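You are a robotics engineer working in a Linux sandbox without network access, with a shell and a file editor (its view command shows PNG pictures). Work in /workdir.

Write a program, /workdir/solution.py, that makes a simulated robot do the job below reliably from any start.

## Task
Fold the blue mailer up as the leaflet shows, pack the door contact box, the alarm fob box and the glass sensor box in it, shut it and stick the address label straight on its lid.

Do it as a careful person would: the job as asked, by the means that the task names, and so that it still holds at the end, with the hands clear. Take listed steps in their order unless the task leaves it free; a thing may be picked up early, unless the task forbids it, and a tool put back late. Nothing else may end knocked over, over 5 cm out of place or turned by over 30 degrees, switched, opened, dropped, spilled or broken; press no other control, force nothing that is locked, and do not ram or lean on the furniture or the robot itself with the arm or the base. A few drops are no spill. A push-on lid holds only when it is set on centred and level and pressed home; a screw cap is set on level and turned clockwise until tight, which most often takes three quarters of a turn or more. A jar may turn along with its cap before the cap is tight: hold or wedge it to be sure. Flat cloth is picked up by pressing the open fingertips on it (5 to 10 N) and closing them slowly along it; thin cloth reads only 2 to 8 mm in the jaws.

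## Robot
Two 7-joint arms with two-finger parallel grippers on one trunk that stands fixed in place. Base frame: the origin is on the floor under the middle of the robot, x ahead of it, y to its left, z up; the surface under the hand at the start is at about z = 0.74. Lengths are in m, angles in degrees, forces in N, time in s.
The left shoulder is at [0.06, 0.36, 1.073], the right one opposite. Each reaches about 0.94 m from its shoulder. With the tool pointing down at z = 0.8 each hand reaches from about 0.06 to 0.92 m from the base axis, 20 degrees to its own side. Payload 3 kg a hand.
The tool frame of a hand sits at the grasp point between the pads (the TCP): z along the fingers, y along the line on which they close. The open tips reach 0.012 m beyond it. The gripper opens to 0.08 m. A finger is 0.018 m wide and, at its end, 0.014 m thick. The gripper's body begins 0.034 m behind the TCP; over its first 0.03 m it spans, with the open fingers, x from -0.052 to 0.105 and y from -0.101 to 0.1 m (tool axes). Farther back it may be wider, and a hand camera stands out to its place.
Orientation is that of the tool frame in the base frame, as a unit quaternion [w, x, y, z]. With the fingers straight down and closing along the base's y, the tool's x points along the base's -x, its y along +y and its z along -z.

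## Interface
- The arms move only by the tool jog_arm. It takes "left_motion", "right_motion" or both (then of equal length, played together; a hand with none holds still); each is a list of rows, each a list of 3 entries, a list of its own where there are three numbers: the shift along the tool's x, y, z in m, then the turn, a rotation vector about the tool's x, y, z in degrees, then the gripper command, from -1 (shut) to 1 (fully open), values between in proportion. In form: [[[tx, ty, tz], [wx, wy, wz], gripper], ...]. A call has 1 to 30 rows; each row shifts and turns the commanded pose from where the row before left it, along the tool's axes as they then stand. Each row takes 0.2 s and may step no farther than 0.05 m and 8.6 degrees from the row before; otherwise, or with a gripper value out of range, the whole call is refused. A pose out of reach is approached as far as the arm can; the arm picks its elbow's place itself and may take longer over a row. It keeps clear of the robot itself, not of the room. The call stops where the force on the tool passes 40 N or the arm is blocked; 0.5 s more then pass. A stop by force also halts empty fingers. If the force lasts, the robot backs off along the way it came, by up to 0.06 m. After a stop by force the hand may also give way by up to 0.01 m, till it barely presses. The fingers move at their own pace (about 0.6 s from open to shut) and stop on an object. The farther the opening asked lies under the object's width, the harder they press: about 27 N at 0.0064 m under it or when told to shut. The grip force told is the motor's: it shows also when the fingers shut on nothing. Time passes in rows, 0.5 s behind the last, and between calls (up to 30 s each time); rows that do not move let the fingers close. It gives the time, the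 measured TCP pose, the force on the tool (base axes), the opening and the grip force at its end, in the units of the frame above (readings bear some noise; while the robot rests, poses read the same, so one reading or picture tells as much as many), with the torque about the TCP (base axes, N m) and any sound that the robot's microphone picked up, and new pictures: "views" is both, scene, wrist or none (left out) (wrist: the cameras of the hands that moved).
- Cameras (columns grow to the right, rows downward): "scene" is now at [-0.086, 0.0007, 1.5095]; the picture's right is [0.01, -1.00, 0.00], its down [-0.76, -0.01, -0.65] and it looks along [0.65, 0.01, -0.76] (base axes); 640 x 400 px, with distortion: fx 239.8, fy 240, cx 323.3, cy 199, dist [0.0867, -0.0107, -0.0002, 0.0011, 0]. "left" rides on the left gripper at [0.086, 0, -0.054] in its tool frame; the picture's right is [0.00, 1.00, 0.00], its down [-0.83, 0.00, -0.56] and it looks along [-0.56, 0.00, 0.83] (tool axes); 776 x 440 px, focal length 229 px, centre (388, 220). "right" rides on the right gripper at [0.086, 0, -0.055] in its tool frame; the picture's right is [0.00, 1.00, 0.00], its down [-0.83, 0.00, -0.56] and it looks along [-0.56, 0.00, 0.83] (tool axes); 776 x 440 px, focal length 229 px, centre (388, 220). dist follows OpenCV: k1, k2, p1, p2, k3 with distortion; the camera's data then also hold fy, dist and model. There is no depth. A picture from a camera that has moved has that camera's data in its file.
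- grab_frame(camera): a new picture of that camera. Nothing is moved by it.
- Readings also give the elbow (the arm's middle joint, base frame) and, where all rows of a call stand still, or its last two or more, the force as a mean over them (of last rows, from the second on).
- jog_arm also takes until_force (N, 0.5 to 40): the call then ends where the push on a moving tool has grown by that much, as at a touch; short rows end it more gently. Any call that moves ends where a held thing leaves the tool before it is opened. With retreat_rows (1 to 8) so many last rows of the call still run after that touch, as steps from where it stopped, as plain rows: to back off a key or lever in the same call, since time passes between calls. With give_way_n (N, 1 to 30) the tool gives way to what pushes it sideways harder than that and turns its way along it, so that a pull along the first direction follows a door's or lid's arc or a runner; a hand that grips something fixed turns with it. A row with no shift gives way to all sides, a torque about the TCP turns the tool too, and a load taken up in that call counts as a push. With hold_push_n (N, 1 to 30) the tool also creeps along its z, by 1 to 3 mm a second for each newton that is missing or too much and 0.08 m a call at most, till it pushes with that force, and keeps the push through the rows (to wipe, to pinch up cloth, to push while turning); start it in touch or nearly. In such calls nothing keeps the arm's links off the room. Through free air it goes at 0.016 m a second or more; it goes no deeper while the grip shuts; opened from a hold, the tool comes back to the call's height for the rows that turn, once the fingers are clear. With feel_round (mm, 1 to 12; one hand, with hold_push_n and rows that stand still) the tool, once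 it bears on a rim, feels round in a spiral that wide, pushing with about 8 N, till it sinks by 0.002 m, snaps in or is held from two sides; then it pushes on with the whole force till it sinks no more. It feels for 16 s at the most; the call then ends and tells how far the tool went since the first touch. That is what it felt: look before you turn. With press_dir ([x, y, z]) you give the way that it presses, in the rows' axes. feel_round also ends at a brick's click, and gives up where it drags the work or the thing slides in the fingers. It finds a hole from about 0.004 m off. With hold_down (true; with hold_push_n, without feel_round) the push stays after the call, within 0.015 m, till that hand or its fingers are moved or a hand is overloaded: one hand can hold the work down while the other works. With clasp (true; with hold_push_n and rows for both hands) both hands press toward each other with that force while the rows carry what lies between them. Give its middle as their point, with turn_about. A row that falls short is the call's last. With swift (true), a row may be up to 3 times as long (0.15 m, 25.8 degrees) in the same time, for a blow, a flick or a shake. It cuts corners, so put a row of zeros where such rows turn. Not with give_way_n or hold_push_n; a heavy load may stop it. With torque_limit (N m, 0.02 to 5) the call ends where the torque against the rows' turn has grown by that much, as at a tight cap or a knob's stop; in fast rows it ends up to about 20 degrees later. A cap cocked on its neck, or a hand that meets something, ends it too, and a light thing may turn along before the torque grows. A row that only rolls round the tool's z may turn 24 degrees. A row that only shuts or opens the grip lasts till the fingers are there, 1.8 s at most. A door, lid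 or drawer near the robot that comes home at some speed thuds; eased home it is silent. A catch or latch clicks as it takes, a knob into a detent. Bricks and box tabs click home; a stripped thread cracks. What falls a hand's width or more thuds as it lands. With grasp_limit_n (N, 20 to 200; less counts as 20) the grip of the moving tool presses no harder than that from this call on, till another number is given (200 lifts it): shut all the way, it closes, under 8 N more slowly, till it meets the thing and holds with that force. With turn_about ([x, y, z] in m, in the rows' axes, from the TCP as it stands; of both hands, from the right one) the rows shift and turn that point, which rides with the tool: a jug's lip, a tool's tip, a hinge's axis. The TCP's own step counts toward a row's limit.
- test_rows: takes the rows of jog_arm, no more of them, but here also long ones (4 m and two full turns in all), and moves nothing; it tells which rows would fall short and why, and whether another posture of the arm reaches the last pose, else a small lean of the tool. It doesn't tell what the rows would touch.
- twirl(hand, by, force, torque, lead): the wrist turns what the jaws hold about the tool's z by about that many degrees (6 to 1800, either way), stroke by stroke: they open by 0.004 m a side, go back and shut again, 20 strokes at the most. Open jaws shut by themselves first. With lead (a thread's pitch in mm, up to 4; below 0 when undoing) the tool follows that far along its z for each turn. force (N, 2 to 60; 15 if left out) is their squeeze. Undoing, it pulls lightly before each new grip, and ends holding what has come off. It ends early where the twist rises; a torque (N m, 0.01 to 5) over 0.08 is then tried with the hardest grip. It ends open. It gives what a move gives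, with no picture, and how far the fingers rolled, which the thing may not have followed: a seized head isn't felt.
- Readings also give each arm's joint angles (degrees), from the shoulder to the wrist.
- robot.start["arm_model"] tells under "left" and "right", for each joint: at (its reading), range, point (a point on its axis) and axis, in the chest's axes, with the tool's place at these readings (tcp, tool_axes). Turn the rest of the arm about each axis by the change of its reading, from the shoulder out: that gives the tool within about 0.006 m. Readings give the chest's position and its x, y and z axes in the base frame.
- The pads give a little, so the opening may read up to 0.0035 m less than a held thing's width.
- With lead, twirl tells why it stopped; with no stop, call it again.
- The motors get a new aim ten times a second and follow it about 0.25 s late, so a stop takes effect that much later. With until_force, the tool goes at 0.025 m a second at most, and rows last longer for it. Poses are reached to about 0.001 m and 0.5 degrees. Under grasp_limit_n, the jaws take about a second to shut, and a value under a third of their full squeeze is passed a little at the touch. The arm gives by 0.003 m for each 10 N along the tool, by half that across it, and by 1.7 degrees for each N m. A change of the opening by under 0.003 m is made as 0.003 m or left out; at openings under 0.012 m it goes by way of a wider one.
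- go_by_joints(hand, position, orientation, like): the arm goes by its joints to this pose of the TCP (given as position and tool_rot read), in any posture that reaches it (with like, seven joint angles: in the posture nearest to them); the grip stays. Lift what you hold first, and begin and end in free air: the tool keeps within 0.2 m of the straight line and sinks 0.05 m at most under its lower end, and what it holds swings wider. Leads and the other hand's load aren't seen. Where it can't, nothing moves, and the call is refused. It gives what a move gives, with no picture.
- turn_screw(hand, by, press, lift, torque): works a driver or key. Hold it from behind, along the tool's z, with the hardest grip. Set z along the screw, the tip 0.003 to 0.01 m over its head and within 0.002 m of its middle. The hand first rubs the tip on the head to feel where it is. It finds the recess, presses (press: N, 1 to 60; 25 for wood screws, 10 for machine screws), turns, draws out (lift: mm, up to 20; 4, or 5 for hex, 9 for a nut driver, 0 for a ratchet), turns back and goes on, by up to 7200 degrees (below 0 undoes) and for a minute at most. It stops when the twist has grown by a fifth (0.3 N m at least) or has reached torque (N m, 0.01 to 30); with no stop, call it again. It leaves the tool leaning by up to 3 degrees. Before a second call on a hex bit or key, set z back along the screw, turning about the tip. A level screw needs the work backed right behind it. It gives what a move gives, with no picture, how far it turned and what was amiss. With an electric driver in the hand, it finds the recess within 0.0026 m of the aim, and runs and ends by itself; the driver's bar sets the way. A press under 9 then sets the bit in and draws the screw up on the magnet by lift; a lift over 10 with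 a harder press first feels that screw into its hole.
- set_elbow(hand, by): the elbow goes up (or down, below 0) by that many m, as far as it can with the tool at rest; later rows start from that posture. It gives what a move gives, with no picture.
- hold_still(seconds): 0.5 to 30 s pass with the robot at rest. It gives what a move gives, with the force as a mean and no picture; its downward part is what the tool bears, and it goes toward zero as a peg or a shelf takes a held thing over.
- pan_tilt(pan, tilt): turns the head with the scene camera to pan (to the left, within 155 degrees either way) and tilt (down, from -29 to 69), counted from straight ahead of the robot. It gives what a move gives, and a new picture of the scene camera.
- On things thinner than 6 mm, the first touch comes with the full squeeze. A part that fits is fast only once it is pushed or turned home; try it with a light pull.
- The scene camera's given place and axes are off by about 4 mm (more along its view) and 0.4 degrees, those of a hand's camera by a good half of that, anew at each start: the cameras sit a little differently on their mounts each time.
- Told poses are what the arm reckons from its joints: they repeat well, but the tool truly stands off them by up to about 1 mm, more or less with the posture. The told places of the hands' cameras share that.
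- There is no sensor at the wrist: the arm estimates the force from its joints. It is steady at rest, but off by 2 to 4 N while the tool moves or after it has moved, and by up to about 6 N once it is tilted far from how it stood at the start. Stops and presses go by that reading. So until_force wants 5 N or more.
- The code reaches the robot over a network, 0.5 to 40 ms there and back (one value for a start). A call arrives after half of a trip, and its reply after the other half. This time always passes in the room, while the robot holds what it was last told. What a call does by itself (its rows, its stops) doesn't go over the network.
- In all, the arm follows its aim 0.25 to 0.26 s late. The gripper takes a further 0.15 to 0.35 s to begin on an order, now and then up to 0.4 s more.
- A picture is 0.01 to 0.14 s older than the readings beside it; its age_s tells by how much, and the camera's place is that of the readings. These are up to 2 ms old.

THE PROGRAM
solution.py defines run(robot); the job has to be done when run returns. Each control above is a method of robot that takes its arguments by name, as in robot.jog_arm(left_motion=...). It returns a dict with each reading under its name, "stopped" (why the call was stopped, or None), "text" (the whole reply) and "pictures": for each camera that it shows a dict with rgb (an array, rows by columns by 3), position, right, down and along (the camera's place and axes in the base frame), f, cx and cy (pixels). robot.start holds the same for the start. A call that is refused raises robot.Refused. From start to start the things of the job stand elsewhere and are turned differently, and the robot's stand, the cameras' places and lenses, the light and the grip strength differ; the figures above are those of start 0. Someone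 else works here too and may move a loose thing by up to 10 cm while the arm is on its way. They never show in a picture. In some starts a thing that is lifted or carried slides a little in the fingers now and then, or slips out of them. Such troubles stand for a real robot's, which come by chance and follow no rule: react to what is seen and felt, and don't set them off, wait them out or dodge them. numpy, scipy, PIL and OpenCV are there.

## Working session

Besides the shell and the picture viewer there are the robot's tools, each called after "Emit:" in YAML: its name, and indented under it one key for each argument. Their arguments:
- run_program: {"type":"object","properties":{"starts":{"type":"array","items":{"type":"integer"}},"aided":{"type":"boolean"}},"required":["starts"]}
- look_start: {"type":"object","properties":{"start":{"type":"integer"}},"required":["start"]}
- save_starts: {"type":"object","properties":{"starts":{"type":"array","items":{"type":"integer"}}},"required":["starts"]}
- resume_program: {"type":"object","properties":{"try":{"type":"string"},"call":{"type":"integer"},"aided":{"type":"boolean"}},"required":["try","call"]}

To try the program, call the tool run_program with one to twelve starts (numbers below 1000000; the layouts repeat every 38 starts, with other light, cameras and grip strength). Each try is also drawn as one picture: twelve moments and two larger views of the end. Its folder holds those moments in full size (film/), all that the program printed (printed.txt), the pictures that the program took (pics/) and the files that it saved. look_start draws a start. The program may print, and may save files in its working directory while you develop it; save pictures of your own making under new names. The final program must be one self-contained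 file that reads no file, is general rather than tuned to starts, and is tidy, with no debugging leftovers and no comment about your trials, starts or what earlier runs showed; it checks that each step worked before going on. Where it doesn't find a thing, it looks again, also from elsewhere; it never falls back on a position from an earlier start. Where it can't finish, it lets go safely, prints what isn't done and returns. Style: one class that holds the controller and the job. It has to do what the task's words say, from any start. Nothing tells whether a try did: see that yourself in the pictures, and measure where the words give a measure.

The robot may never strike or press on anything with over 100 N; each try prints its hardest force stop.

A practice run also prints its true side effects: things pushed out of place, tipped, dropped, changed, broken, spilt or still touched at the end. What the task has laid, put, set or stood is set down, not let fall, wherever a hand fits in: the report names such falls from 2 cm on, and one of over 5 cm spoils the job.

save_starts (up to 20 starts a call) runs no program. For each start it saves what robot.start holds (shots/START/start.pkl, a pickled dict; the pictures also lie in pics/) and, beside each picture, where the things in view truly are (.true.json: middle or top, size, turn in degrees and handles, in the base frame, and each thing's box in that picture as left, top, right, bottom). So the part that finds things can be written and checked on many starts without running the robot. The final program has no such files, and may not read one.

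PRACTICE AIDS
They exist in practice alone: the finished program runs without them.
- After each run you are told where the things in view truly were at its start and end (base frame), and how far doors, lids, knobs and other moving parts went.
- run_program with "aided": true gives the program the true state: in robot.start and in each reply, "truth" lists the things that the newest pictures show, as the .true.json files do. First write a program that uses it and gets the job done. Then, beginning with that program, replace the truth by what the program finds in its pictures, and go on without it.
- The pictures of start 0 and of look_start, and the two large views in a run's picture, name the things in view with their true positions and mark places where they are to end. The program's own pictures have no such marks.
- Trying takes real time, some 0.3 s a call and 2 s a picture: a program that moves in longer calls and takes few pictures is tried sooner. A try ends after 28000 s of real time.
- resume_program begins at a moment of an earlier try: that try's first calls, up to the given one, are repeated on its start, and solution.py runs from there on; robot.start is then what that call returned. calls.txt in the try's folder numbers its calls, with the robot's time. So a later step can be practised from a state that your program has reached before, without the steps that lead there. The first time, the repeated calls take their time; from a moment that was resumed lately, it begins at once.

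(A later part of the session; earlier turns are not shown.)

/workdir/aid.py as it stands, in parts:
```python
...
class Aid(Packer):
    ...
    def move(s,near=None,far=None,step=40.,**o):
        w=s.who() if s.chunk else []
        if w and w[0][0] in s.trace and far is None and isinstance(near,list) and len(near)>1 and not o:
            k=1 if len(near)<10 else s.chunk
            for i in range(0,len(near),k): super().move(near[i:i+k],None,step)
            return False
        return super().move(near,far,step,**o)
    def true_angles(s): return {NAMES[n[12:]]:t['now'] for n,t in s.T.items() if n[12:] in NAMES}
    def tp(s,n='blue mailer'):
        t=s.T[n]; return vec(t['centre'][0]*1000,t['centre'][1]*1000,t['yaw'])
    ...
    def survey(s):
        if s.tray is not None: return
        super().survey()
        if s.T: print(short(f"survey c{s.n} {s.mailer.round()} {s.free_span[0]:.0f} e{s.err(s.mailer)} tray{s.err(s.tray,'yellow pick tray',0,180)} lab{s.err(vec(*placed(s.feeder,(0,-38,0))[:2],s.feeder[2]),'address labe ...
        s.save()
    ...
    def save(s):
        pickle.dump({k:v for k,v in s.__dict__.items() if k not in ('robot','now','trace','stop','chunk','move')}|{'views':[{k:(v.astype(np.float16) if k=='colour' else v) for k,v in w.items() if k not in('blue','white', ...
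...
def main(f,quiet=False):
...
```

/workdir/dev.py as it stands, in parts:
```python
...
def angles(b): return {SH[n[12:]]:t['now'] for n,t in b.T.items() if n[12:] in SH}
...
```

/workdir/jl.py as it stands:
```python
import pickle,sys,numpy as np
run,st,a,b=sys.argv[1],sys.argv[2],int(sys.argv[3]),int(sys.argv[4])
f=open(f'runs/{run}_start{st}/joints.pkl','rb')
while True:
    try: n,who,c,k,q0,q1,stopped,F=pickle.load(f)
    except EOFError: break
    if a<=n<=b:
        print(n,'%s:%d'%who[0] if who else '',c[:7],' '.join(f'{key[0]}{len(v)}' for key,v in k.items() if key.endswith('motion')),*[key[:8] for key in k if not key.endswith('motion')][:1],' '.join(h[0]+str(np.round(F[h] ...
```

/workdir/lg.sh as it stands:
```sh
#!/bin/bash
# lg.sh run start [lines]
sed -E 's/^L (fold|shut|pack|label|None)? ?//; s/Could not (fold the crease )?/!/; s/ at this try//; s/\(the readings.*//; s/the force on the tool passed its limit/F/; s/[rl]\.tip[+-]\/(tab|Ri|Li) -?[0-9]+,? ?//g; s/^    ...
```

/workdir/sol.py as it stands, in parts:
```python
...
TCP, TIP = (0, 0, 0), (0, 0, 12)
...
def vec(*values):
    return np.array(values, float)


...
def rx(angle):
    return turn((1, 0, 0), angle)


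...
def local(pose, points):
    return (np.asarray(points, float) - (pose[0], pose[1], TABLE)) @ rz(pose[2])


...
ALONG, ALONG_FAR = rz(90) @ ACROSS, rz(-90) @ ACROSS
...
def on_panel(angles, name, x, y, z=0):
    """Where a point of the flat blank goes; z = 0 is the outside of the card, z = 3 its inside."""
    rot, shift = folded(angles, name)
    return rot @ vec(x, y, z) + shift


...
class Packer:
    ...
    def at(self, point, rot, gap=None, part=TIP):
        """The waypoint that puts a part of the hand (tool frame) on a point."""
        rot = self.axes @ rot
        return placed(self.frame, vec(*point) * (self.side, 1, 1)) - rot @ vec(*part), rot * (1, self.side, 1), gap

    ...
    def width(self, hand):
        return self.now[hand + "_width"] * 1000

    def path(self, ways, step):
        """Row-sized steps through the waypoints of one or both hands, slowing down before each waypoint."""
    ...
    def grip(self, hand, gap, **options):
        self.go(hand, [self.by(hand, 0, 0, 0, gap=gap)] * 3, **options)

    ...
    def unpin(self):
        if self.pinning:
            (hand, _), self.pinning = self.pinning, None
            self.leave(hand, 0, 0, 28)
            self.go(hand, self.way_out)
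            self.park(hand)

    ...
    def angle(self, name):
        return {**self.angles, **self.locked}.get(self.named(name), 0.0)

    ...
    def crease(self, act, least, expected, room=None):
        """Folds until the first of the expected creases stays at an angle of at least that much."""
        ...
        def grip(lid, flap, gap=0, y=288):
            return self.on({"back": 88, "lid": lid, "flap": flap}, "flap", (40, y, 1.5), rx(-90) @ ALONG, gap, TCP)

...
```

```bash
cd /workdir && sed -n 920,1340p sol.py
```

```text
        if wall == "front":
            rot = ry(np.interp(angle, [75, 130], [22, 0])) @ ACROSS
            y, gap, tip, half = -59 - np.interp(angle, [75, 130], [14, 30]), 0, TIP, (9, 14, 0)
            upright = np.interp(angle, [60, 100, 160], [92, 86, 76])
        else:
            swing = np.interp(angle, [12, 95], [1, 0])
            rot = ry(39 * swing) @ rx(np.interp(angle, [12, 95, 160], [0, 12, 16])) @ rz(90 * swing) @ ACROSS
            gap = np.interp(angle, [20, 85], [80, 18])
            y, tip, half = 59 + 38, (0, -gap / 2 - 7, 12), (9, 7, 0)
            upright = np.interp(angle, [100, 160], [82, 68])
        angles = {wall: self.locked.get(wall, upright), wall + " ear+": angle}
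        outward = -folded(angles, wall + " ear+")[0][:, 2]
        reach = np.interp(angle, [0, 90], [46, 42])
        return self.at(on_panel(angles, wall + " ear+", 90 + reach, y, -np.abs(outward @ rot) @ half), rot, gap, tip)

    def fold_ear(self, wall):
        self.pin_side()
        ear = self.angle(wall + " ear+")
        first, last = max(ear - 30, 0), (152 if self.locked else 160) - 3 * (wall == "front")
        position, rot, gap = self.ear_finger(wall, first)
        beyond = 15 + 55 * sin(max(-ear, 0)) + 66 * max(cos(self.angle(wall)), 0)
        position += self.axes[:, 1] * (beyond if wall == "back" else -beyond)
        outside = [(self.at((240, 30, 200), ACROSS)[0], rot, gap)] if wall == "back" else []
        self.move(outside + [(position - depth * rot[:, 2], rot, gap) for depth in (70, 0)])
        self.move([self.ear_finger(wall, a) for a in [first, *sweep(first, last, 6)]])
        self.wait(2)
        self.move([self.ear_finger(wall, a) for a in sweep(last, 90, 8)])
        self.move([self.by(self.near, 12, -5, 0), self.by(self.near, 12, -20, 60)])

    def upright(self, wall):
        """Stands a wall up again by pressing on the top edge of its ear."""
        def finger(angle, above):
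            angles = {wall: angle, wall + " ear+": self.angle(wall + " ear+")}
            edge = on_panel(angles, wall + " ear+", 124, -126 if wall == "front" else 126, 1.5)
            return self.at(edge + (0, 0, above), rx(0 if wall == "front" else 15) @ ACROSS, 0)

        self.pin_side()
        first = self.angle(wall)
        self.move([finger(first, above) for above in (100, 25, 5)])
        self.move([finger(a, -1) for a in sweep(first, 92, 2)], until_force=6)
        self.leave(self.near, 0, 0, 25)

    def roll_side(self):
        """Rolls the side wall up and over the ears."""
        def toe(x, z, lean, gap=0):
            return self.at((x, 0, z), ry(lean) @ ACROSS, gap, (0, gap / 2 + 14, 12))

        def straddle(outer, reach, lean, gap):
            return self.at(on_panel({"outer+": outer}, "outer+", 93.2 + reach, 0), ry(lean) @ ACROSS, gap, (0, -gap / 2, 12))

        self.pin_side()
        if self.angle("outer+") > 25:
            self.move([toe(200, 170, 35, 45), toe(175, 84, 35, 45)])
        else:
            if self.angle("outer+") + self.angle("top+") + self.angle("inner+") > 14:
                self.move([toe(262, 130, 26), toe(255, 9, 26), toe(226, 11, 26), toe(205, 45, 26)])
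            else:
                self.peel((241, 0), (-1, 0), ACROSS, 75)
                x, _, z = self.where(self.near, (0, 14, 12))
                self.move(toe(x, z - 1, 26), step=3)
            self.move([toe(182, 56, 26), toe(165, 50, 24), toe(171, 22, 17)], step=4)
            self.move([toe(93.2 + 80 * cos(a), 1.5 + 80 * sin(a), 17) for a in sweep(15, 72, 3)])
        self.bear(12)  # so lightly that the mailer can slide to the middle of the closing fingers
        self.move([toe(110, 84, 35, 45), straddle(60, 57, 48, 58), straddle(75, 54, 42, 62), straddle(88, 50, 30, 62),
                   straddle(88, 46, 22, 56), straddle(88, 42, 15, 48), straddle(89, 34, 5, 32), straddle(90, 31, 0, 18)], step=4)
        self.latch()
        self.grip(self.near, 30)
        self.move(self.at((89.8, 0, 100), ACROSS))

    def latch(self):
        """Straddling the rolled wall, creases its top with the palm, then squeezes it and presses the tabs home."""
        def press(x, first, gap):
            self.move(self.at((x, 0, 27), ACROSS, first), step=0.6)
            for z in range(25, 12, -1):
                self.move([self.at((x, 0, z), ACROSS, gap)] * 2, step=0.6)
                if self.clicks >= clicks + 2 or np.linalg.norm(self.force(self.near)) > 33.5:
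                    break
            self.wait(2)
            self.move([self.at((x, 0, 31), ACROSS, gap)] * 2)

        clicks = self.clicks
        self.move([self.at((89.8, 0, 33), ACROSS, 8)] * 5)
        for _ in range(3):
            self.move([self.at((83.5, 0, 33), ACROSS, 24)] * 4)
            press(83.5, 24, 33)
            self.move([self.at((89.8, 0, 31), ACROSS, 8.5)] * 6, step=2)
            press(89.8, 8.5, 8.5)
            if self.clicks > clicks:
                return
        raise Trouble("the tabs do not click into their slots")

    # ------------------------------------------------------------------ packing

    def approach(self, name, tint, faces, guess, reach, turns, arrive):
        """Finds a thing and lets the near hand arrive over it; a close look from there must confirm the place."""
        pose = self.find(self.near, name, tint, faces, guess, reach, turns, 2.5)
        for _ in range(TRIES):
            self.frame = before = pose
            arrive()
            view = self.view(self.near)
            self.frame = pose = self.find(self.near, name, tint, faces, before, 110, 40, 2.5, [view])
            if np.linalg.norm((pose - before)[:2]) < 15 and self.aim[self.near][0][2] < TABLE + 280:
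                return view
        raise Trouble(name + " does not stay in sight")

    def pack(self):
        self.side = -1
        self.unpin()
        self.look()
        for name in GOODS:
            self.achieve("pack the " + name, lambda: self.is_packed(name), lambda: self.load(name))

    def covered(self, tint, height):
        """How many square mm of a level plane between the mailer's walls are seen in a tint."""
        grid = placed(self.mailer, np.stack(np.meshgrid(np.arange(-78, 79, 2), np.arange(-50, 51, 2), height), -1)[:, :, 0])
        return max(4 * sample(tinted(view, tint) * (1 - tinted(view, "blue")), project(view, grid)).sum() for view in self.views)

    def is_packed(self, name):
        width, length, height, tint, _ = GOODS[name]
        return not self.holding and self.covered(tint, 3 + height) > 0.55 * width * length

    def load(self, name):
        if not self.holding:
            self.make_room(*BOX_ROOM, at_tray=PICKING)
            self.pick(name)
        self.put(name)

    def check_grip(self, name):
        if abs(self.width(self.near) - GOODS[name][0] + 1.5) > 4:
            self.holding = None
            raise Trouble(f"the {name} is not in the hand")

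    def crowding(self, name, view):
        """How far a box should slide along X to leave room for a finger between it and those that are packed later."""
        names, half, shift = list(GOODS), GOODS[name][0] / 2, 0
        for other in names[names.index(name) + 1:]:
            pose = locate([view], GOODS[other][3], in_tray(other), self.frame, 110, 40, 2.5)
            if pose is not None:
                gap = distance_to(placed(pose, border(*GOODS[other][:2])), self.frame, (-half, half, -18, 6))
                if gap > -3:
                    shift += max(32 - gap, 0) * np.sign(self.axes[:2, 0] @ (self.frame - pose)[:2])
        return shift

    def pick(self, name):
        """Takes a box by the upper half of its long sides. If another one is in the way, it is first slid clear."""
        width, _, height, tint, _ = GOODS[name]
        for _ in range(TRIES):
            view = self.approach("the " + name, tint, in_tray(name), vec(*self.tray[:2], SQUARE - 20), 200, 90,
                                 lambda: self.move(self.at((0, 40, 120), ACROSS, 80)))
            shift = self.crowding(name, view)
            if abs(shift) < 6:
                break
            self.move([self.at((0, 0, z), ACROSS, 0) for z in (80, 40)])
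            self.feel(self.near, self.at((0, 0, TRAY_FLOOR + height + 3), ACROSS))
            self.push(self.near, 7, (0, 0, -1), [(0, 0, 0)] * 8 + [(shift / 16, 0, 0)] * 16)
            self.leave(self.near, 0, 0, 90)
        self.move([self.at((0, -6, z), ACROSS, width + 20) for z in (60, 32)])
        self.feel(self.near, self.at((0, -6, 13), ACROSS))
        self.grip(self.near, 0, grasp_limit_n=20)
        self.holding, self.taken_at = self.near, self.aim[self.near]
        self.check_grip(name)
        self.move(self.at((0, -6, 110), ACROSS))
        self.check_grip(name)

    def put(self, name):
        """Lowers the held box into the mailer. Beside a wall the hand leans inward, to reach down to the floor."""
        width, *_, x = GOODS[name]
        lean = -15 * np.sign(x) if abs(x) > 20 else 0
        rot, low = ry(lean) @ ACROSS, 19 if lean else 29.5
        self.frame = self.mailer
        self.move([self.at((260, -25, 115), ACROSS), self.at((0, -15, 115), ACROSS)])
        self.check_grip(name)
        self.look()
        self.move(self.at((0.7 * x, -2, 92), rot))
        self.move([self.at((x, -2, z), rot) for z in (50, low)], step=4, until_force=7)
        if self.where(self.near)[2] > low + 24:
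            raise Trouble(f"the {name} has met something on its way down")
        self.holding = None
        self.grip(self.near, width + 5)
        self.move([self.at((0.7 * x, -2, 85), rot), self.at((0, -15, 150), ACROSS)], grasp_limit_n=200)

    # ------------------------------------------------------------------ shutting

    def shut(self):
        for self.side in (1, -1):
            self.crease(self.fold_wing, 78, {"wing+": 89, "lid": -22}, RIGHT_ROOM)
        self.crease(self.bend_flap, 42, {"flap": 55, "lid": -30})
        self.achieve("tuck the flap in", lambda: self.angle("lid") > 55 and self.angle("flap") > 82, self.tuck, SHUT)
        self.crease(self.press_lid, 87, SHUT)

    def fold_wing(self):
        """Squeezes a wing toward the lid, with one finger on its outside and the other one behind the lid."""
        def around(angle):
            rot, normal = rz(18) @ ry(90) @ ACROSS, vec(sin(angle), 0, -cos(angle))
            tip = on_panel({"wing+": angle}, "wing+", 82 + np.interp(angle, [90, 155], [46, 35]), 202)
            tip += normal * (np.abs(normal @ rot) @ (9, 7, 0))
            gap = 62 if angle < 100 else tip[2] - 7 + np.interp(angle, [100, 135], [20, 0])
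            return self.on({"back": 88, "lid": self.angle("lid")}, "lid", tip, rot, gap, (0, gap / 2 + 7, 12))

        # One finger pins the front wall, while the end of the hand's body keeps the lid from tipping forward.
        self.pin("front", 22, [(-34, -110, 150), (-34, -95, 88), (-34, -59, 78)], ALONG_FAR, 52, (0, -33, 12))
        first = self.angle("wing+") - 22
        position, rot, gap = around(first)
        self.move([(position - 25 * rot[:, 2] + (0, 0, 70), rot, gap), (position, rot, gap)])
        self.move([around(a) for a in sweep(first, 156, 6)])
        self.wait(2)
        self.move([around(a) for a in sweep(156, 75, 8)])
        self.move(self.by(self.near, 60, 0, 20))
        self.unpin()

    def pin_corner(self):
        """Presses on the outer edge of the far wall, leaning out of the way of the lid and its wing."""
        self.pin("corner", 26, [(-165, -40, 150), (-94.5, -40, 80)], ry(-42) @ ALONG_FAR, 6)

    def bend_flap(self):
        """Breaks the flap's crease; while the lid leans back, its own crease takes the moment."""
        def grip(lid, flap, gap=0, y=288):
            return self.on({"back": 88, "lid": lid, "flap": flap}, "flap", (40, y, 1.5), rx(-90) @ ALONG, gap, TCP)

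        self.pin_corner()
        lid, flap = self.angle("lid"), self.angle("flap")
        self.move([self.at((120, 130, 330), ALONG, 60)] + [grip(lid, flap, 60, y) for y in (350, 288)])
        self.grip(self.near, 0)
        if not 1 < self.width(self.near) < 6:
            raise Trouble("the flap is not between the fingers")
        self.move([grip(np.interp(a, [flap, 90], [lid, -68]), a) for a in sweep(flap, 110, 5)])
        self.wait(2)
        self.move([grip(np.interp(a, [53, 110], [-20, -68]), a) for a in sweep(110, 53, 4)])
        self.grip(self.near, 50)
        self.move([grip(-20, 53, 50, 350), self.at((120, 40, 310), ALONG)])

    def astride(self, slope, flap, gap=None):
        """The near hand with its front finger on the flap; without a gap, the other finger just touches the lid."""
        angles = {"back": 90, "lid": 90 - slope, "flap": flap}
        rot = rx(np.interp(slope, [23, 62, 120], [27, -12, -30]))
        into_flap, into_lid = (folded(angles, panel)[0][:, 2] for panel in ("flap", "lid"))
        tip = 14 * (rot[:, 1] @ into_flap < 0)  # at first it is the outer edge of the fingertip that touches
        touch = on_panel(angles, "flap", 25, 244.6 + 31 + tip) + tip * rot[:, 1]
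        if gap is None:
            gap = (on_panel(angles, "lid", 25, 244.6) - touch) @ into_lid / (rot[:, 1] @ into_lid)
        return self.at(touch, rot @ ALONG, gap, (0, -np.sign(ALONG[1, 1]) * gap / 2, 12))

    def tuck(self):
        """Brings the lid down with the flap held under it, and lets the flap spring out behind the front wall.

        The flap is folded no farther than it has to be, for it is its spring that keeps the lid shut.
        """
        def on_lid(slope, lean, gap):
            touch = on_panel({"back": 90, "lid": 90 - slope}, "lid", 25, 244.6 - 40)
            return self.at(touch, rx(lean) @ ALONG, gap, (0, np.sign(ALONG[1, 1]) * gap / 2, 12))

        self.pin_corner()
        slope, first = 92 - self.angle("lid"), self.angle("flap") - 18
        position, rot, gap = self.astride(slope, first, 56)
        self.move([(position - depth * rot[:, 2], rot, gap) for depth in (35, 0)])
        self.move([self.astride(slope, a, 56) for a in sweep(first, 118, 6)])
        self.move([self.astride(a, 118, 56) for a in sweep(slope, 62, 5)])
        self.move([self.astride(62, 118, gap) for gap in (52, 52, 48, 48, 44, 44, None, None)])
        self.move([self.astride(a, 118) for a in sweep(62, 23, 3)])
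        self.move([on_lid(23, lean, gap) for lean, gap in ((25, 44), (23, 49), (20, 55), (17, 62), (14, 70), (12, 78))], step=2)
        self.move([on_lid(a, 6 + a / 4, 78) for a in sweep(23, 4, 2)])
        self.move(on_lid(-2, 6, 78), step=1, until_force=15)
        self.wait(2)
        self.move(self.by(self.near, 0, 0, 6), step=0.5)
        self.leave(self.near, 0, 0, 70)
        self.unpin()

    def press(self, x, y, rot, gap):
        """Presses on the lid where it should be when it is shut, and lets go so slowly that it does not jump up."""
        self.move([self.at((x, y, z), rot, gap) for z in (LID_HEIGHT + 20 + 100 * cos(self.angle("lid")), LID_HEIGHT + 6)], step=20)
        self.move([self.at((x, y, LID_HEIGHT - 3.5), rot, gap)] * 3, step=2)
        self.wait(1)
        self.move(self.at((x, y, LID_HEIGHT + 3), rot, gap), step=0.4)
        self.move(self.at((x, y, LID_HEIGHT + 20), rot, gap))

    def press_lid(self):
        self.press(0, -35, ACROSS, 30)

    # ------------------------------------------------------------------ labelling

    def label(self):
        self.side = 1
        self.achieve("stick the label on", self.is_labelled, self.stick_label)
        for gap in (0, 32, 64):
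            self.press(0, 0, ALONG, gap)
        self.look(SHUT)
        self.crease(self.press_lid, 87, SHUT)
        self.look()
        label = locate(self.views, "white", [rectangle(*LABEL, LID_HEIGHT)], self.mailer, 50, 30, 2.5)
        if label is None or abs(label[2] - self.mailer[2]) > 8:
            raise Trouble("the label does not lie straight on the lid")

    def is_labelled(self):
        return not self.holding and self.covered("white", LID_HEIGHT) > 0.4 * LABEL[0] * LABEL[1]

    def pad(self, y, z, gap, lean=35):
        """The near hand, leaning toward the robot, with the inner edge of its front fingertip at this place."""
        return self.fingertip(y, z, gap, lean, -gap / 2)

    def fingertip(self, y, z, gap, lean, offset):
        """The near hand at its slant, camera side up, with the lowest point of the fingertips at an offset along Y."""
        rot = rx(lean) @ ry(self.slant) @ (ALONG_FAR if self.slant > 0 else ALONG)
        corner = 9 * np.sign(self.slant)
        return self.at((corner, y, z), rot, gap, (-abs(corner), np.sign(rot[1, 1]) * offset, 12))

    def take_label(self):
        """Lifts the end that overhangs the feeder, pinches it and peels the label off."""
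        def ease(slant):
            self.slant = slant
            return min(self.stretch(self.near, self.pad(-66, 100, 48)), 215)

        def arrive():
            self.slant = max(LABEL_POSTURES, key=ease)
            if self.aim[self.near][0][2] > TABLE + 280:
                self.swing_arm(self.near, self.pad(max(-60, 560 - self.frame[0]), 230, 80), LABEL_POSTURES[self.slant])
            self.move(self.pad(-60, 140, 80))

        guess = vec(*placed(self.feeder, (0, -FEEDER_Y, 0))[:2], self.feeder[2])
        self.approach("the label", "white", [rectangle(*LABEL, LABEL_HEIGHT)], guess, 130, 40, arrive)
        self.move([self.pad(-66, 100, 48), self.pad(-55, 61, 48), self.pad(-36, 61, 48)])
        self.move([self.pad(-35, 70, 44), self.pad(-32, 82, 40), self.pad(-26, 92, 36)], step=3)
        self.move([self.pad(-26, 92, gap) for gap in (30, 24, 18, 12, 6, 0, 0, 0)])
        self.holding, self.taken_at = self.near, self.aim[self.near]
        self.move([self.pad(-22, 104, 0), self.pad(-10, 132, 0), self.pad(10, 170, 0)], step=4)
        self.move(self.by(self.near, -70, 0, 0))
        view = self.view(self.near)
        if sample(tinted(view, "white"), project(view, placed(self.frame, rectangle(30, 30, LABEL_HEIGHT, 15))[None])).mean() > 0.5:
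            self.holding = None
            raise Trouble("the label is still on the feeder")

    def stick_label(self):
        """Lays the label down from its free end. The rear finger holds it there while the front one peels off its glue."""
        def laying(slope):
            return self.pad(45 - 59.5 * cos(slope) - 20 * sin(35), LID_HEIGHT + 59.5 * sin(slope) + 20 * cos(35), 0)

        def heel(y, z, gap):
            return self.fingertip(y, z, gap, -10, gap / 2 + 14)

        if not self.holding:
            self.take_label()
        self.look()
        self.pin_corner()
        self.move([self.pad(0, 175, 0)])
        self.move([laying(slope) for slope in [57, *sweep(57, 0, 4)]], step=5)
        self.holding = None
        y, z = self.where(self.near)[1:]
        self.move([self.pad(y, z, gap) for gap in (6, 12, 18, 24, 32, 40)])
        self.move([self.pad(y, z, 40, lean) for lean in sweep(35, -10, 4)])
        self.move(heel(y + 53, LID_HEIGHT - 3.5, 40), step=1)
        self.move([heel(y + 53, LID_HEIGHT - 3.5, gap) for gap in [*sweep(40, 80, 3), 80, 80]])
        self.move([self.by(self.near, 0, -8, 8), self.by(self.near, 0, -20, 70)], step=10)
        self.park(self.near)
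        self.unpin()

    # ------------------------------------------------------------------ the job

    def run(self):
        steps = [("find the things", self.survey), ("fold the mailer", self.fold), ("pack the boxes", self.pack),
                 ("shut the mailer", self.shut), ("label the lid", self.label)]
        for index, (_, step) in enumerate(steps):
            try:
                step()
            except Trouble as trouble:
                print(f"Stopped: {trouble}. Not done: " + ", ".join(goal for goal, _ in steps[index:]))
                self.give_up()
                return
        print("The mailer is folded, packed, shut and labelled.")

    def give_up(self):
        """Puts back what a hand still holds and takes both hands away."""
        try:
            if self.holding:
                hand, (position, rot) = self.holding, self.taken_at
                self.go(hand, [self.by(hand, 0, 0, 100), (position + (0, 0, 150), rot, None), (position + (0, 0, 25), rot, None)])
                self.go(hand, (position, rot, None), step=4, until_force=7)
                self.holding = None
            self.back_off()
        except Trouble as trouble:
            print("The hands could not get clear:", trouble)


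def run(robot):
    Packer(robot).run()
```

```bash
cd /workdir && cat drv_all.py ed.py; sed -n 30,40p runs/079_start1085/calls.txt | cut -c1-300; python3 jl.py 079 1085 35 38 | cut -c1-400
```

```text
import sys; sys.path.insert(0,'/workdir')
from aid import *
class All:
    def __contains__(s,x): return x not in ('view','survey','find')
def job(b):
    b.trace=All()
    b.survey(); b.fold(); b.pack(); b.shut(); b.label()
run=main(job,True)
def edit(*pairs,add='',f='sol.py'):
    s=open(f).read()
    for a,b in zip(pairs[::2],pairs[1::2]):
        assert s.count(a)==1,(s.count(a),a)
        s=s.replace(a,b)
    open(f,'w').write(s+add)
def swap(name,new,f='sol.py',indent='    '):
    import re
    s=open(f).read()
    m=re.search(r'^%sdef %s\(.*?(?=^%s(?:def |@|# ---|class )|^def |^class |\Z)'%(indent,name,indent),s,re.S|re.M); assert m,name
    tail=m.group(0)[len(m.group(0).rstrip('\n')):]
    open(f,'w').write(s[:m.start()]+(new.strip('\n')+tail if new.strip() else '')+s[m.end():])
30 88.5 s grab_frame
31 88.6 s grab_frame
32 93.7 s jog_arm
33 96.0 s jog_arm
34 97.6 s jog_arm
35 99.1 s jog_arm
36 102.2 s jog_arm
37 105.2 s jog_arm
38 108.5 s jog_arm
39 111.0 s jog_arm
40 111.0 s grab_frame
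35 carry:783 jog_arm l3 l[0,-2,0] r[-1,1,2] 
36 carry:790 jog_arm l13 l[-1,-1,0] r[-1,1,2] 
37 carry:792 jog_arm l10 l[0,-1,0] r[-1,1,2] 
38 carry:793 jog_arm l14 l[-1,-1,0] r[1,0,3] 
```

```bash
cd /workdir && cat aid.py | head -120; ls runs/079_start1085 runs/079_start1085/film; ./lg.sh 079 1085 2000 | grep carry
```

```text
import sys,pickle,os,traceback,time,inspect
from sol import *
import model
np.set_printoptions(suppress=True,precision=1,linewidth=200)
NAMES={'front wall':'front','back wall':'back','lid':'lid','tuck flap':'flap'}; SH={'front':'F','back':'B','lid':'L','flap':'T'}
for w,s,S in (('right','+','R'),('left','-','L')):
    for n,k,c in (('outer wall','outer','o'),('wall top','top','t'),('inner wall','inner','i'),('front ear','front ear','f'),('back ear','back ear','b'),('lid wing','wing','w')):
        NAMES[w+' '+n]=k+s; SH[k+s]=S+c
def short(o): return ' '.join(o.split()).replace('[ ','[').replace('. ',' ').replace('.]',']').replace(' ]',']')
SKIP=('move','feel','bear','check_grip','go','leave','grip','withdraw','push','<lambda>','prepared','from_easier_side','achieve','crease','look','press')
class Aid(Packer):
    trace=()   # functions whose moves are logged
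    stop=None
    def __init__(s,robot):
        s.T={}; s.n=0; s.said=''; s.last={}; s.depth=0
        super().__init__(robot); s.keep(robot.start)
        s.id=str(int(abs(sum(robot.start['pictures']['scene']['position']))*1e5)) if 'scene' in robot.start.get('pictures',{}) else ''
    def keep(s,r):
        for t in r.get('truth') or []: s.T[t['name']]=t
    def who(s): return [(f.function,f.lineno) for f in inspect.stack(0) if f.filename.endswith('sol.py') and f.function not in SKIP+('call',)]
    def call(s,c,**k):
        q0={h:s.now[h+'_joint angles'] for h in HANDS}
        r=super().call(c,**k); s.n+=1; s.keep(r)
        if c!='grab_frame':
            with open('joints.pkl','ab') as f: pickle.dump((s.n,s.who()[:1],c,k,q0,{h:s.now[h+'_joint angles'] for h in HANDS},r['stopped'],{h:s.now[h+'_contact_force'] for h in HANDS}),f)
        for l in r.get('text','').split('\n'):
            if not l.startswith(('clock','left_','right_','chest','head','left joints','right joints','truth','picture')) and l.strip() and 'as much as was asked' not in l and l!='taken' and 'left the tool' not in l and 'stops so far' not in l and 'stopped in row' not in l: print('   >>',s.n,s.who()[:1],l[:110])
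        if c=='jog_arm' and s.trace:
            w=s.who()
            if w and w[0][0] in s.trace: s.note('  %s:%d'%w[0])
        return r
    chunk=0
    def move(s,near=None,far=None,step=40.,**o):
        w=s.who() if s.chunk else []
        if w and w[0][0] in s.trace and far is None and isinstance(near,list) and len(near)>1 and not o:
            k=1 if len(near)<10 else s.chunk
            for i in range(0,len(near),k): super().move(near[i:i+k],None,step)
            return False
        return super().move(near,far,step,**o)
    def true_angles(s): return {NAMES[n[12:]]:t['now'] for n,t in s.T.items() if n[12:] in NAMES}
    def tp(s,n='blue mailer'):
        t=s.T[n]; return vec(t['centre'][0]*1000,t['centre'][1]*1000,t['yaw'])
    def err(s,p,n='blue mailer',add=0,mod=360):
        if n not in s.T: return '?'
        t=s.tp(n)+(0,0,add); e=local(t,(*p[:2],0)); e[2]=(p[2]-t[2]+mod/2)%mod-mod/2; return str(e.round(1))
    def look(s,expected=None):
        t=time.process_time(); s.depth+=1
        try: f=super().look(expected)
        finally: s.depth-=1
        w=[n for n,_ in s.who()]
        o=f"L {w[0] if w else ''} c{s.n} {f:.2f} "
        if s.T:
            a=s.true_angles(); est={**s.angles,**s.locked}; names={s.named(n) for n in expected or {}}
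            o+=f"e{s.err(s.mailer)} "+' '.join('%s%.0f/%.0f'%(SH[k],est.get(k,0),a[k]) for k in CREASES if k in a and (k in names or abs(a[k]-est.get(k,0))>5))
        else: o+=' '.join('%s%.0f'%(SH[s.named(k)],s.angle(k)) for k in expected or {})
        if 'make_room' in w or not s.T: o+=f' at{s.mailer.round()}'
        if w[:1]!=['pin'] or f<.75: print(short(o))
        if w[:1] not in(['pin'],['make_room'],['put']): s.save()
        if s.stop and s.stop(s): raise SystemExit
        return f
    def survey(s):
        if s.tray is not None: return
        super().survey()
        if s.T: print(short(f"survey c{s.n} {s.mailer.round()} {s.free_span[0]:.0f} e{s.err(s.mailer)} tray{s.err(s.tray,'yellow pick tray',0,180)} lab{s.err(vec(*placed(s.feeder,(0,-38,0))[:2],s.feeder[2]),'address label')}"))
        s.save()
    def approach(s,name,*a):
        v=super().approach(name,*a); n=name[4:].replace('label','address label')
        if s.T: print(short(f"A {n[:5]} c{s.n} {s.frame.round()} e{s.err(s.frame,n,0 if 'label' in n else 90,180)}"))
        return v
    def crowding(s,n,v):
        c=super().crowding(n,v)
        if c: print('crowd',round(c))
        return c
    def things(s):
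        if s.T: print(short(' '.join(f"{n[:4]}{local(s.tp(),vec(*s.T[n]['centre'])*1000).round()}{(s.T[n]['yaw']-s.tp()[2]+45)%90-45:+.0f}/{s.T[n]['tilt']}" for n in [*GOODS,'address label'] if n in s.T)))
    def note(s,text=''):
        a=s.true_angles(); o=f"{text} c{s.n} ["+' '.join('%s%.0f'%(SH[k],a[k]) for k in a if abs(a[k]-s.last.get(k,0))>=1.5)+']'
        s.last.update({k:v for k,v in a.items() if abs(v-s.last.get(k,0))>=1.5})
        if s.T: o+=' M'+s.err(s.mailer)
        for h in (s.near,s.far):
            t=f" {h[0]}{np.round(s.where(h),1)} f{np.round(s.force(h)).astype(int)} w{s.now[h+'_width']*1000:.0f}"
            key=t.split(' f')[0]
            if h==s.near or key!=s.said: o+=t
            if h==s.far: s.said=key
        print(short(o))
    def clr(s,lim=4):
        p=s.tp(); M=rz(p[2])
        print('   ~',model.clear({h[0]:(local(p,s.pose(h)[0]),M.T@s.pose(h)[1],s.now[h+'_width']*1000) for h in HANDS},{SH[k]:v for k,v in s.true_angles().items()},lim),s.q())
    def q(s): return ' '.join(h[0]+str(np.round(s.now[h+'_joint angles']).astype(int).tolist()).replace(' ','') for h in HANDS)
    def back_off(s):
        if s.T: s.note('  at'); s.clr()
        super().back_off()
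    def key(s): return '_'.join('%.0f'%(v*1e4) for h in HANDS for v in s.now[h+'_position'])+'_%.0f'%(s.now['clock']*10)
    def save(s):
        pickle.dump({k:v for k,v in s.__dict__.items() if k not in ('robot','now','trace','stop','chunk','move')}|{'views':[{k:(v.astype(np.float16) if k=='colour' else v) for k,v in w.items() if k not in('blue','white','black','brown')} for w in s.views]},open(f'/workdir/state/{s.key()}.pkl','wb'))
    def restore(s):
        if s.now['clock']>1:
            k=vec(*s.key().split('_')); F=sorted(os.listdir('/workdir/state'),key=lambda f:-os.path.getmtime('/workdir/state/'+f))
            f=min(F,key=lambda f:np.abs((vec(*f[:-4].split('_'))-k)*vec(1,1,1,1,1,1,3)).sum())
            s.__dict__.update(pickle.load(open('/workdir/state/'+f,'rb'))); print('resumed',s.n,k[-1],f[-9:-4])
            for w in s.views: w['colour']=w['colour'].astype(np.float32)
def main(f,quiet=False):
    def run(robot):
        b=Aid(robot); b.restore(); out=sys.stdout
        if quiet: sys.stdout=open('log.txt','w',buffering=1)
        try: f(b)
        except SystemExit: pass
        except Trouble as e:
            print('TROUBLE',e,[l.lineno for l in traceback.extract_tb(e.__traceback__)])
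            if b.T: b.note('at'); b.clr()
        b.things(); print('end',b.n,round(b.now['clock'])); sys.stdout=out
    return run
runs/079_start1085:
calls.txt
film
film.png
joints.pkl
log.txt
pics
printed.txt
solution.py

runs/079_start1085/film:
00_0s.png
01_14s.png
02_21s.png
03_35s.png
04_47s.png
05_54s.png
06_65s.png
07_72s.png
08_88s.png
09_99s.png
10_105s.png
11_115s.png
carry:780 c32 [] M[0.3 -0.4 0.5] l[39.1 -62.7 88.9] f[-1 -1 -2] w39 r[-154.5 33.3 299.8] f[1 0 3] w80
carry:781 c33 [] M[0.3 -0.4 0.5] l[39.1 -59.9 43.8] f[-1 -1 0] w39 r[-154.6 33.3 299.8] f[1 0 2] w80
carry:782 c34 [] M[0.3 -0.4 0.5] l[38.9 -59.8 43.9] f[-1 -1 0] w12 r[-154.6 33.4 299.7] f[1 0 2] w80
carry:783 c35 [F88] M[0.3 -0.4 -0.5] l[39.1 -59.7 44] f[-1 -1 0] w2
carry:790 c36 [] M[11.4 15.6 9.5] l[39.1 -60.5 46] f[-1 -1 0] w2 r[-157.4 74.7 299.7] f[1 -1 2] w80
carry:792 c37 [F90] M[1 -15.6 0] l[39.1 -60.3 45] f[-1 0 0] w40
carry:793 c38 [F70] M[61 13.4 0] l[99.5 -76.6 213.7] f[-1 -1 0] w40 r[-157.4 74.6 299.7] f[0 1 3] w80
```

```bash
cd /workdir && python3 -c "
from PIL import Image
fs=['09_99s','10_105s','11_115s']
im=[Image.open(f'runs/079_start1085/film/{f}.png') for f in fs]
print(im[0].size)
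w,h=im[0].size
o=Image.new('RGB',(w*3,h))
for i,m in enumerate(im): o.paste(m,(i*w,0))
o.save('v.png')"; ./lg.sh 079 1076 2000 | grep carry; grep -n "def carry" -A32 sol_076.py
```

```text
(640, 400)
carry:780 c32 [] M[-0.6 0.2 0.2] l[39.1 -65.3 88.5] f[-1 1 2] w41 r[-148.5 0.7 299.3] f[1 0 2] w80
carry:781 c33 [] M[-0.6 0.2 0.2] l[39 -62.2 44] f[-1 -2 0] w41
carry:782 c34 [] M[-0.6 0.2 0.2] l[39 -62.3 44] f[-1 -2 0] w12
carry:783 c35 [F86] M[-0.6 -0.8 0.2] l[39.1 -62.2 44.3] f[-1 0 0] w3
carry:790 c36 [] M[36.4 23.2 -1.8] l[39.1 -62.5 45.7] f[-1 1 -1] w3 r[-185.8 19.6 299.3] f[0 0 1] w80
carry:792 c37 [F84] M[-1 -1.2 0] l[39 -62.3 44] f[-1 1 -1] w40
carry:793 c38 [] M[-1 -1.2 0] l[99.6 -77.5 213.2] f[-2 0 -1] w40 r[-185.8 19.7 299.3] f[0 0 1] w80
carry:780 c174 [] M[0.3 -0.3 0.2] l[40.9 -62.5 88.7] f[-2 1 -1] w41 r[-150.4 0 299.8] f[2 1 0] w79
carry:781 c175 [] M[0.3 -0.3 0.2] l[40.8 -61.1 43.8] f[-1 1 0] w41 r[-150.4 0 299.7] f[2 1 0] w79
carry:782 c176 [] M[0.3 -0.3 0.2] l[40.8 -61.1 43.9] f[-1 1 0] w12 r[-150.5 0.1 299.7] f[2 1 0] w79
carry:783 c177 [] M[0.3 -0.3 0.2] l[40.8 -61.2 44] f[-1 1 1] w2
carry:790 c178 [] M[118.3 -13.3 0.2] l[40.6 -59.9 46.4] f[-1 1 0] w3 r[-268.8 -10.7 299.7] f[2 0 0] w79
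carry:792 c179 [] M[0 17 0] l[40.3 -60 45.1] f[0 1 -2] w40
carry:793 c180 [L-22] M[20.3 24 -3] l[100.8 -75.3 214.8] f[-1 -1 0] w40 r[-268.8 -10.8 299.7] f[0 1 1] w79
carry:780 c276 [] M[-0.8 0.3 -0.6] r[39.3 -61.8 89.3] f[0 1 0] w40 l[-150 1.7 299.4] f[2 1 0] w78
carry:781 c277 [] M[-0.8 0.3 -0.6] r[38.9 -60.2 44.4] f[1 0 0] w40 l[-150.1 1.7 299.4] f[1 1 -1] w78
carry:782 c278 [] M[-0.8 0.3 -0.6] r[38.8 -60.2 44.4] f[1 0 0] w12 l[-150.1 1.8 299.4] f[1 1 -1] w78
carry:783 c279 [] M[-0.8 0.3 -0.6] r[38.8 -60.3 44.3] f[0 0 1] w3
carry:790 c280 [] M[-80.9 -21.8 3.4] r[39.1 -61.2 45.8] f[0 0 0] w3 l[-229.8 -30 299.4] f[1 2 -1] w78
carry:792 c281 [] M[-1 2 0] r[39 -61.1 45.4] f[0 1 0] w40
carry:793 c282 [] M[-1 2 0] r[99.5 -76.5 214.1] f[0 1 0] w40 l[-229.9 -30.4 299.6] f[1 2 -1] w78
carry:780 c367 [] M[-0.4 -0.4 -0.3] l[39.9 -62.2 88.2] f[-1 1 1] w41 r[-151.5 2.9 298.9] f[2 1 0] w79
carry:781 c368 [] M[-0.4 -0.4 -0.3] l[40.1 -60.5 42.9] f[1 -1 1] w41 r[-151.5 2.9 298.8] f[1 0 0] w79
carry:782 c369 [] M[-0.4 -0.4 -0.3] l[40 -60.5 43] f[1 -1 1] w12
carry:783 c370 [] M[-0.4 1.6 -0.3] l[40 -60.8 43] f[1 -1 2] w3
carry:790 c371 [] M[38.6 -1.4 -0.3] l[40.3 -60.4 45.4] f[-1 1 -4] w3 r[-190.2 -0.3 298.7] f[1 0 1] w79
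carry:792 c372 [] M[0 1 0] l[40.2 -60.1 44.3] f[-1 1 -1] w40 r[-190.2 -0.3 298.8] f[2 -1 1] w79
carry:793 c373 [] M[0 1 0] l[100.3 -75.7 213.6] f[-1 2 -1] w40 r[-190.2 -0.2 298.7] f[0 0 1] w79
761:    def carry(self, goal):
762-        """Takes the mailer by its front wall to another place, with the hand that it goes toward."""
763-        self.unpin()
764-        side, start = self.side, self.mailer
765-        self.side = 1 if goal[1] < start[1] else -1
766-        try:
767-            wall = on_panel({"front": self.angle("front")}, "front", 40, -59 - 54, 1.5)
768-            self.move([self.at(wall + above, ALONG, 40, TCP) for above in ((60, -15, 170), (0, 0, 45))])
769-            self.feel(self.near, self.at(wall, ALONG, 40, TCP))
770-            self.grip(self.near, 0)
771-            if not 1 < self.width(self.near) < 6:
772-                raise Trouble("the front wall is not between the fingers")
773-            way = []
774-            for share in np.linspace(0, 1, 9):
775-                self.frame = start + (goal - start) * np.minimum(vec(2, 2, 1) * share, 1)
776-                way.append(self.at(wall + (0, 0, 2), ALONG, 0, TCP))
777-            self.move(way + [self.at(wall, ALONG, 0, TCP)], step=12)
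778-            self.mailer = goal
779-            self.grip(self.near, 40)
780-            self.move([self.at(wall + above, ALONG, 40, TCP) for above in ((0, 0, 60), (60, -15, 170))])
781-            self.park(*HANDS)
782-        finally:
783-            self.side = side
784-
785-    def fold(self):
786-        def ease(side):
787-            self.side = side
788-            return min(self.stretch(self.near, self.at((55, -95, 42), rx(32) @ ACROSS)) - 400,
789-                       805 - self.stretch(self.far, self.at((-45, 18, 3), rx(-35) @ ACROSS))) - 40 * tried.count(side)
790-
791-        def from_easier_side():
792-            self.side = max((1, -1), key=ease)
793-            tried.append(self.side)
```

View /workdir/v.png

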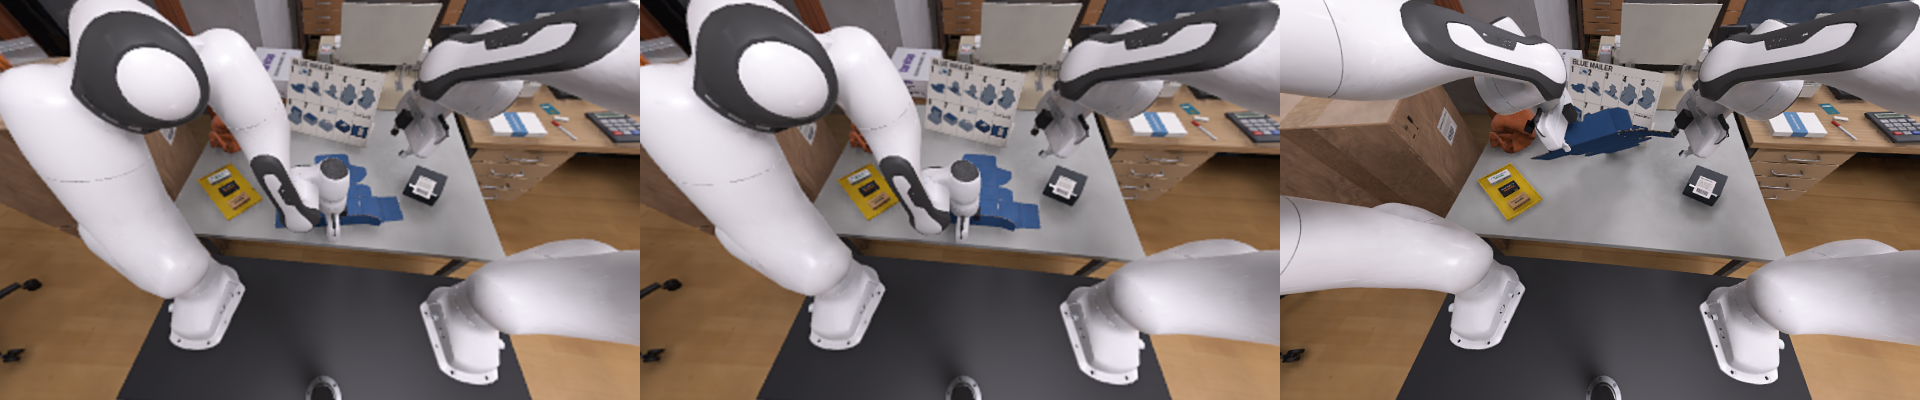

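```bash
cd /workdir && cat > e80.py <<'EOF'
import sys; sys.path.insert(0,'/workdir')
from aid import *
import random
def job(b):
    b.survey()
    b.side=1 if b.mailer[1]<0 else -1
    b.crease(b.raise_front, 72, {"front": 86, "front ear+": -10, "front ear-": -10})
    b.unpin()
    home=b.mailer.copy()
    V=['A','B','C','D']*4; random.Random(int(abs(home[1])*100)).shuffle(V)
    for i,v in enumerate(V):
        b.frame=b.mailer=b.tp()
        b.angles['front']=b.true_angles()['front']
        def holding(*shift, gap=40): return b.at(wall + rot @ vec(*shift), rot @ ALONG, gap, TCP)
        wall = on_panel({"front": b.angle("front")}, "front", 40, -59 - 54, 1.5)
        rot = rx(np.clip(90 - b.angle("front"), 0, 20))
        b.move([holding(0,0,45),holding(0,0,0)] if i else [b.at(wall + (60, -15, 170), ALONG, 40, TCP), holding(0, 0, 45),holding(0,0,0)])
        if v in 'BD': b.move([holding(0, 0, 0, gap=gap) for gap in (30, 20, 12)])
        b.grip(b.near,0); w0=b.width(b.near)
        b.frame=b.mailer=home+vec(0,25*(-1)**i,0)
        b.move(holding(0,0,2,gap=0),step=12); w1=b.width(b.near)
        if v in 'AB':
            b.move(holding(0,0,0,gap=0)); b.grip(b.near,40)
        elif v=='C': b.move([holding(0, 0, 1, gap=gap) for gap in (0, 5, 5, 9, 13, 17, 22, 28, 34, 40)])
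        else: b.move([holding(0, 0, 1, gap=gap) for gap in (0, 13, 17, 22, 28, 34, 40)])
        e=local(b.tp(),(*b.mailer[:2],0))
        o=f"{v} w{w0:.1f}/{w1:.1f} F{b.angle('front'):.0f}/{b.true_angles()['front']:.0f} e{e[1]:.0f}"
        if abs(e[1])>10:
            for k in range(3):
                b.grip(b.near,0); w=b.width(b.near); b.grip(b.near,40)
                e=local(b.tp(),(*b.mailer[:2],0)); o+=f" again w{w:.1f} e{e[1]:.0f}"
                if abs(e[1])<10: break
            else:
                b.move(holding(0,0,20)); o+=f" z{b.T['blue mailer']['centre'][2]*1000:.0f}"
                print(o); return
        print(o,end='; ')
run=main(job)
EOF
cp e80.py solution.py
```

```text
(no output)
```

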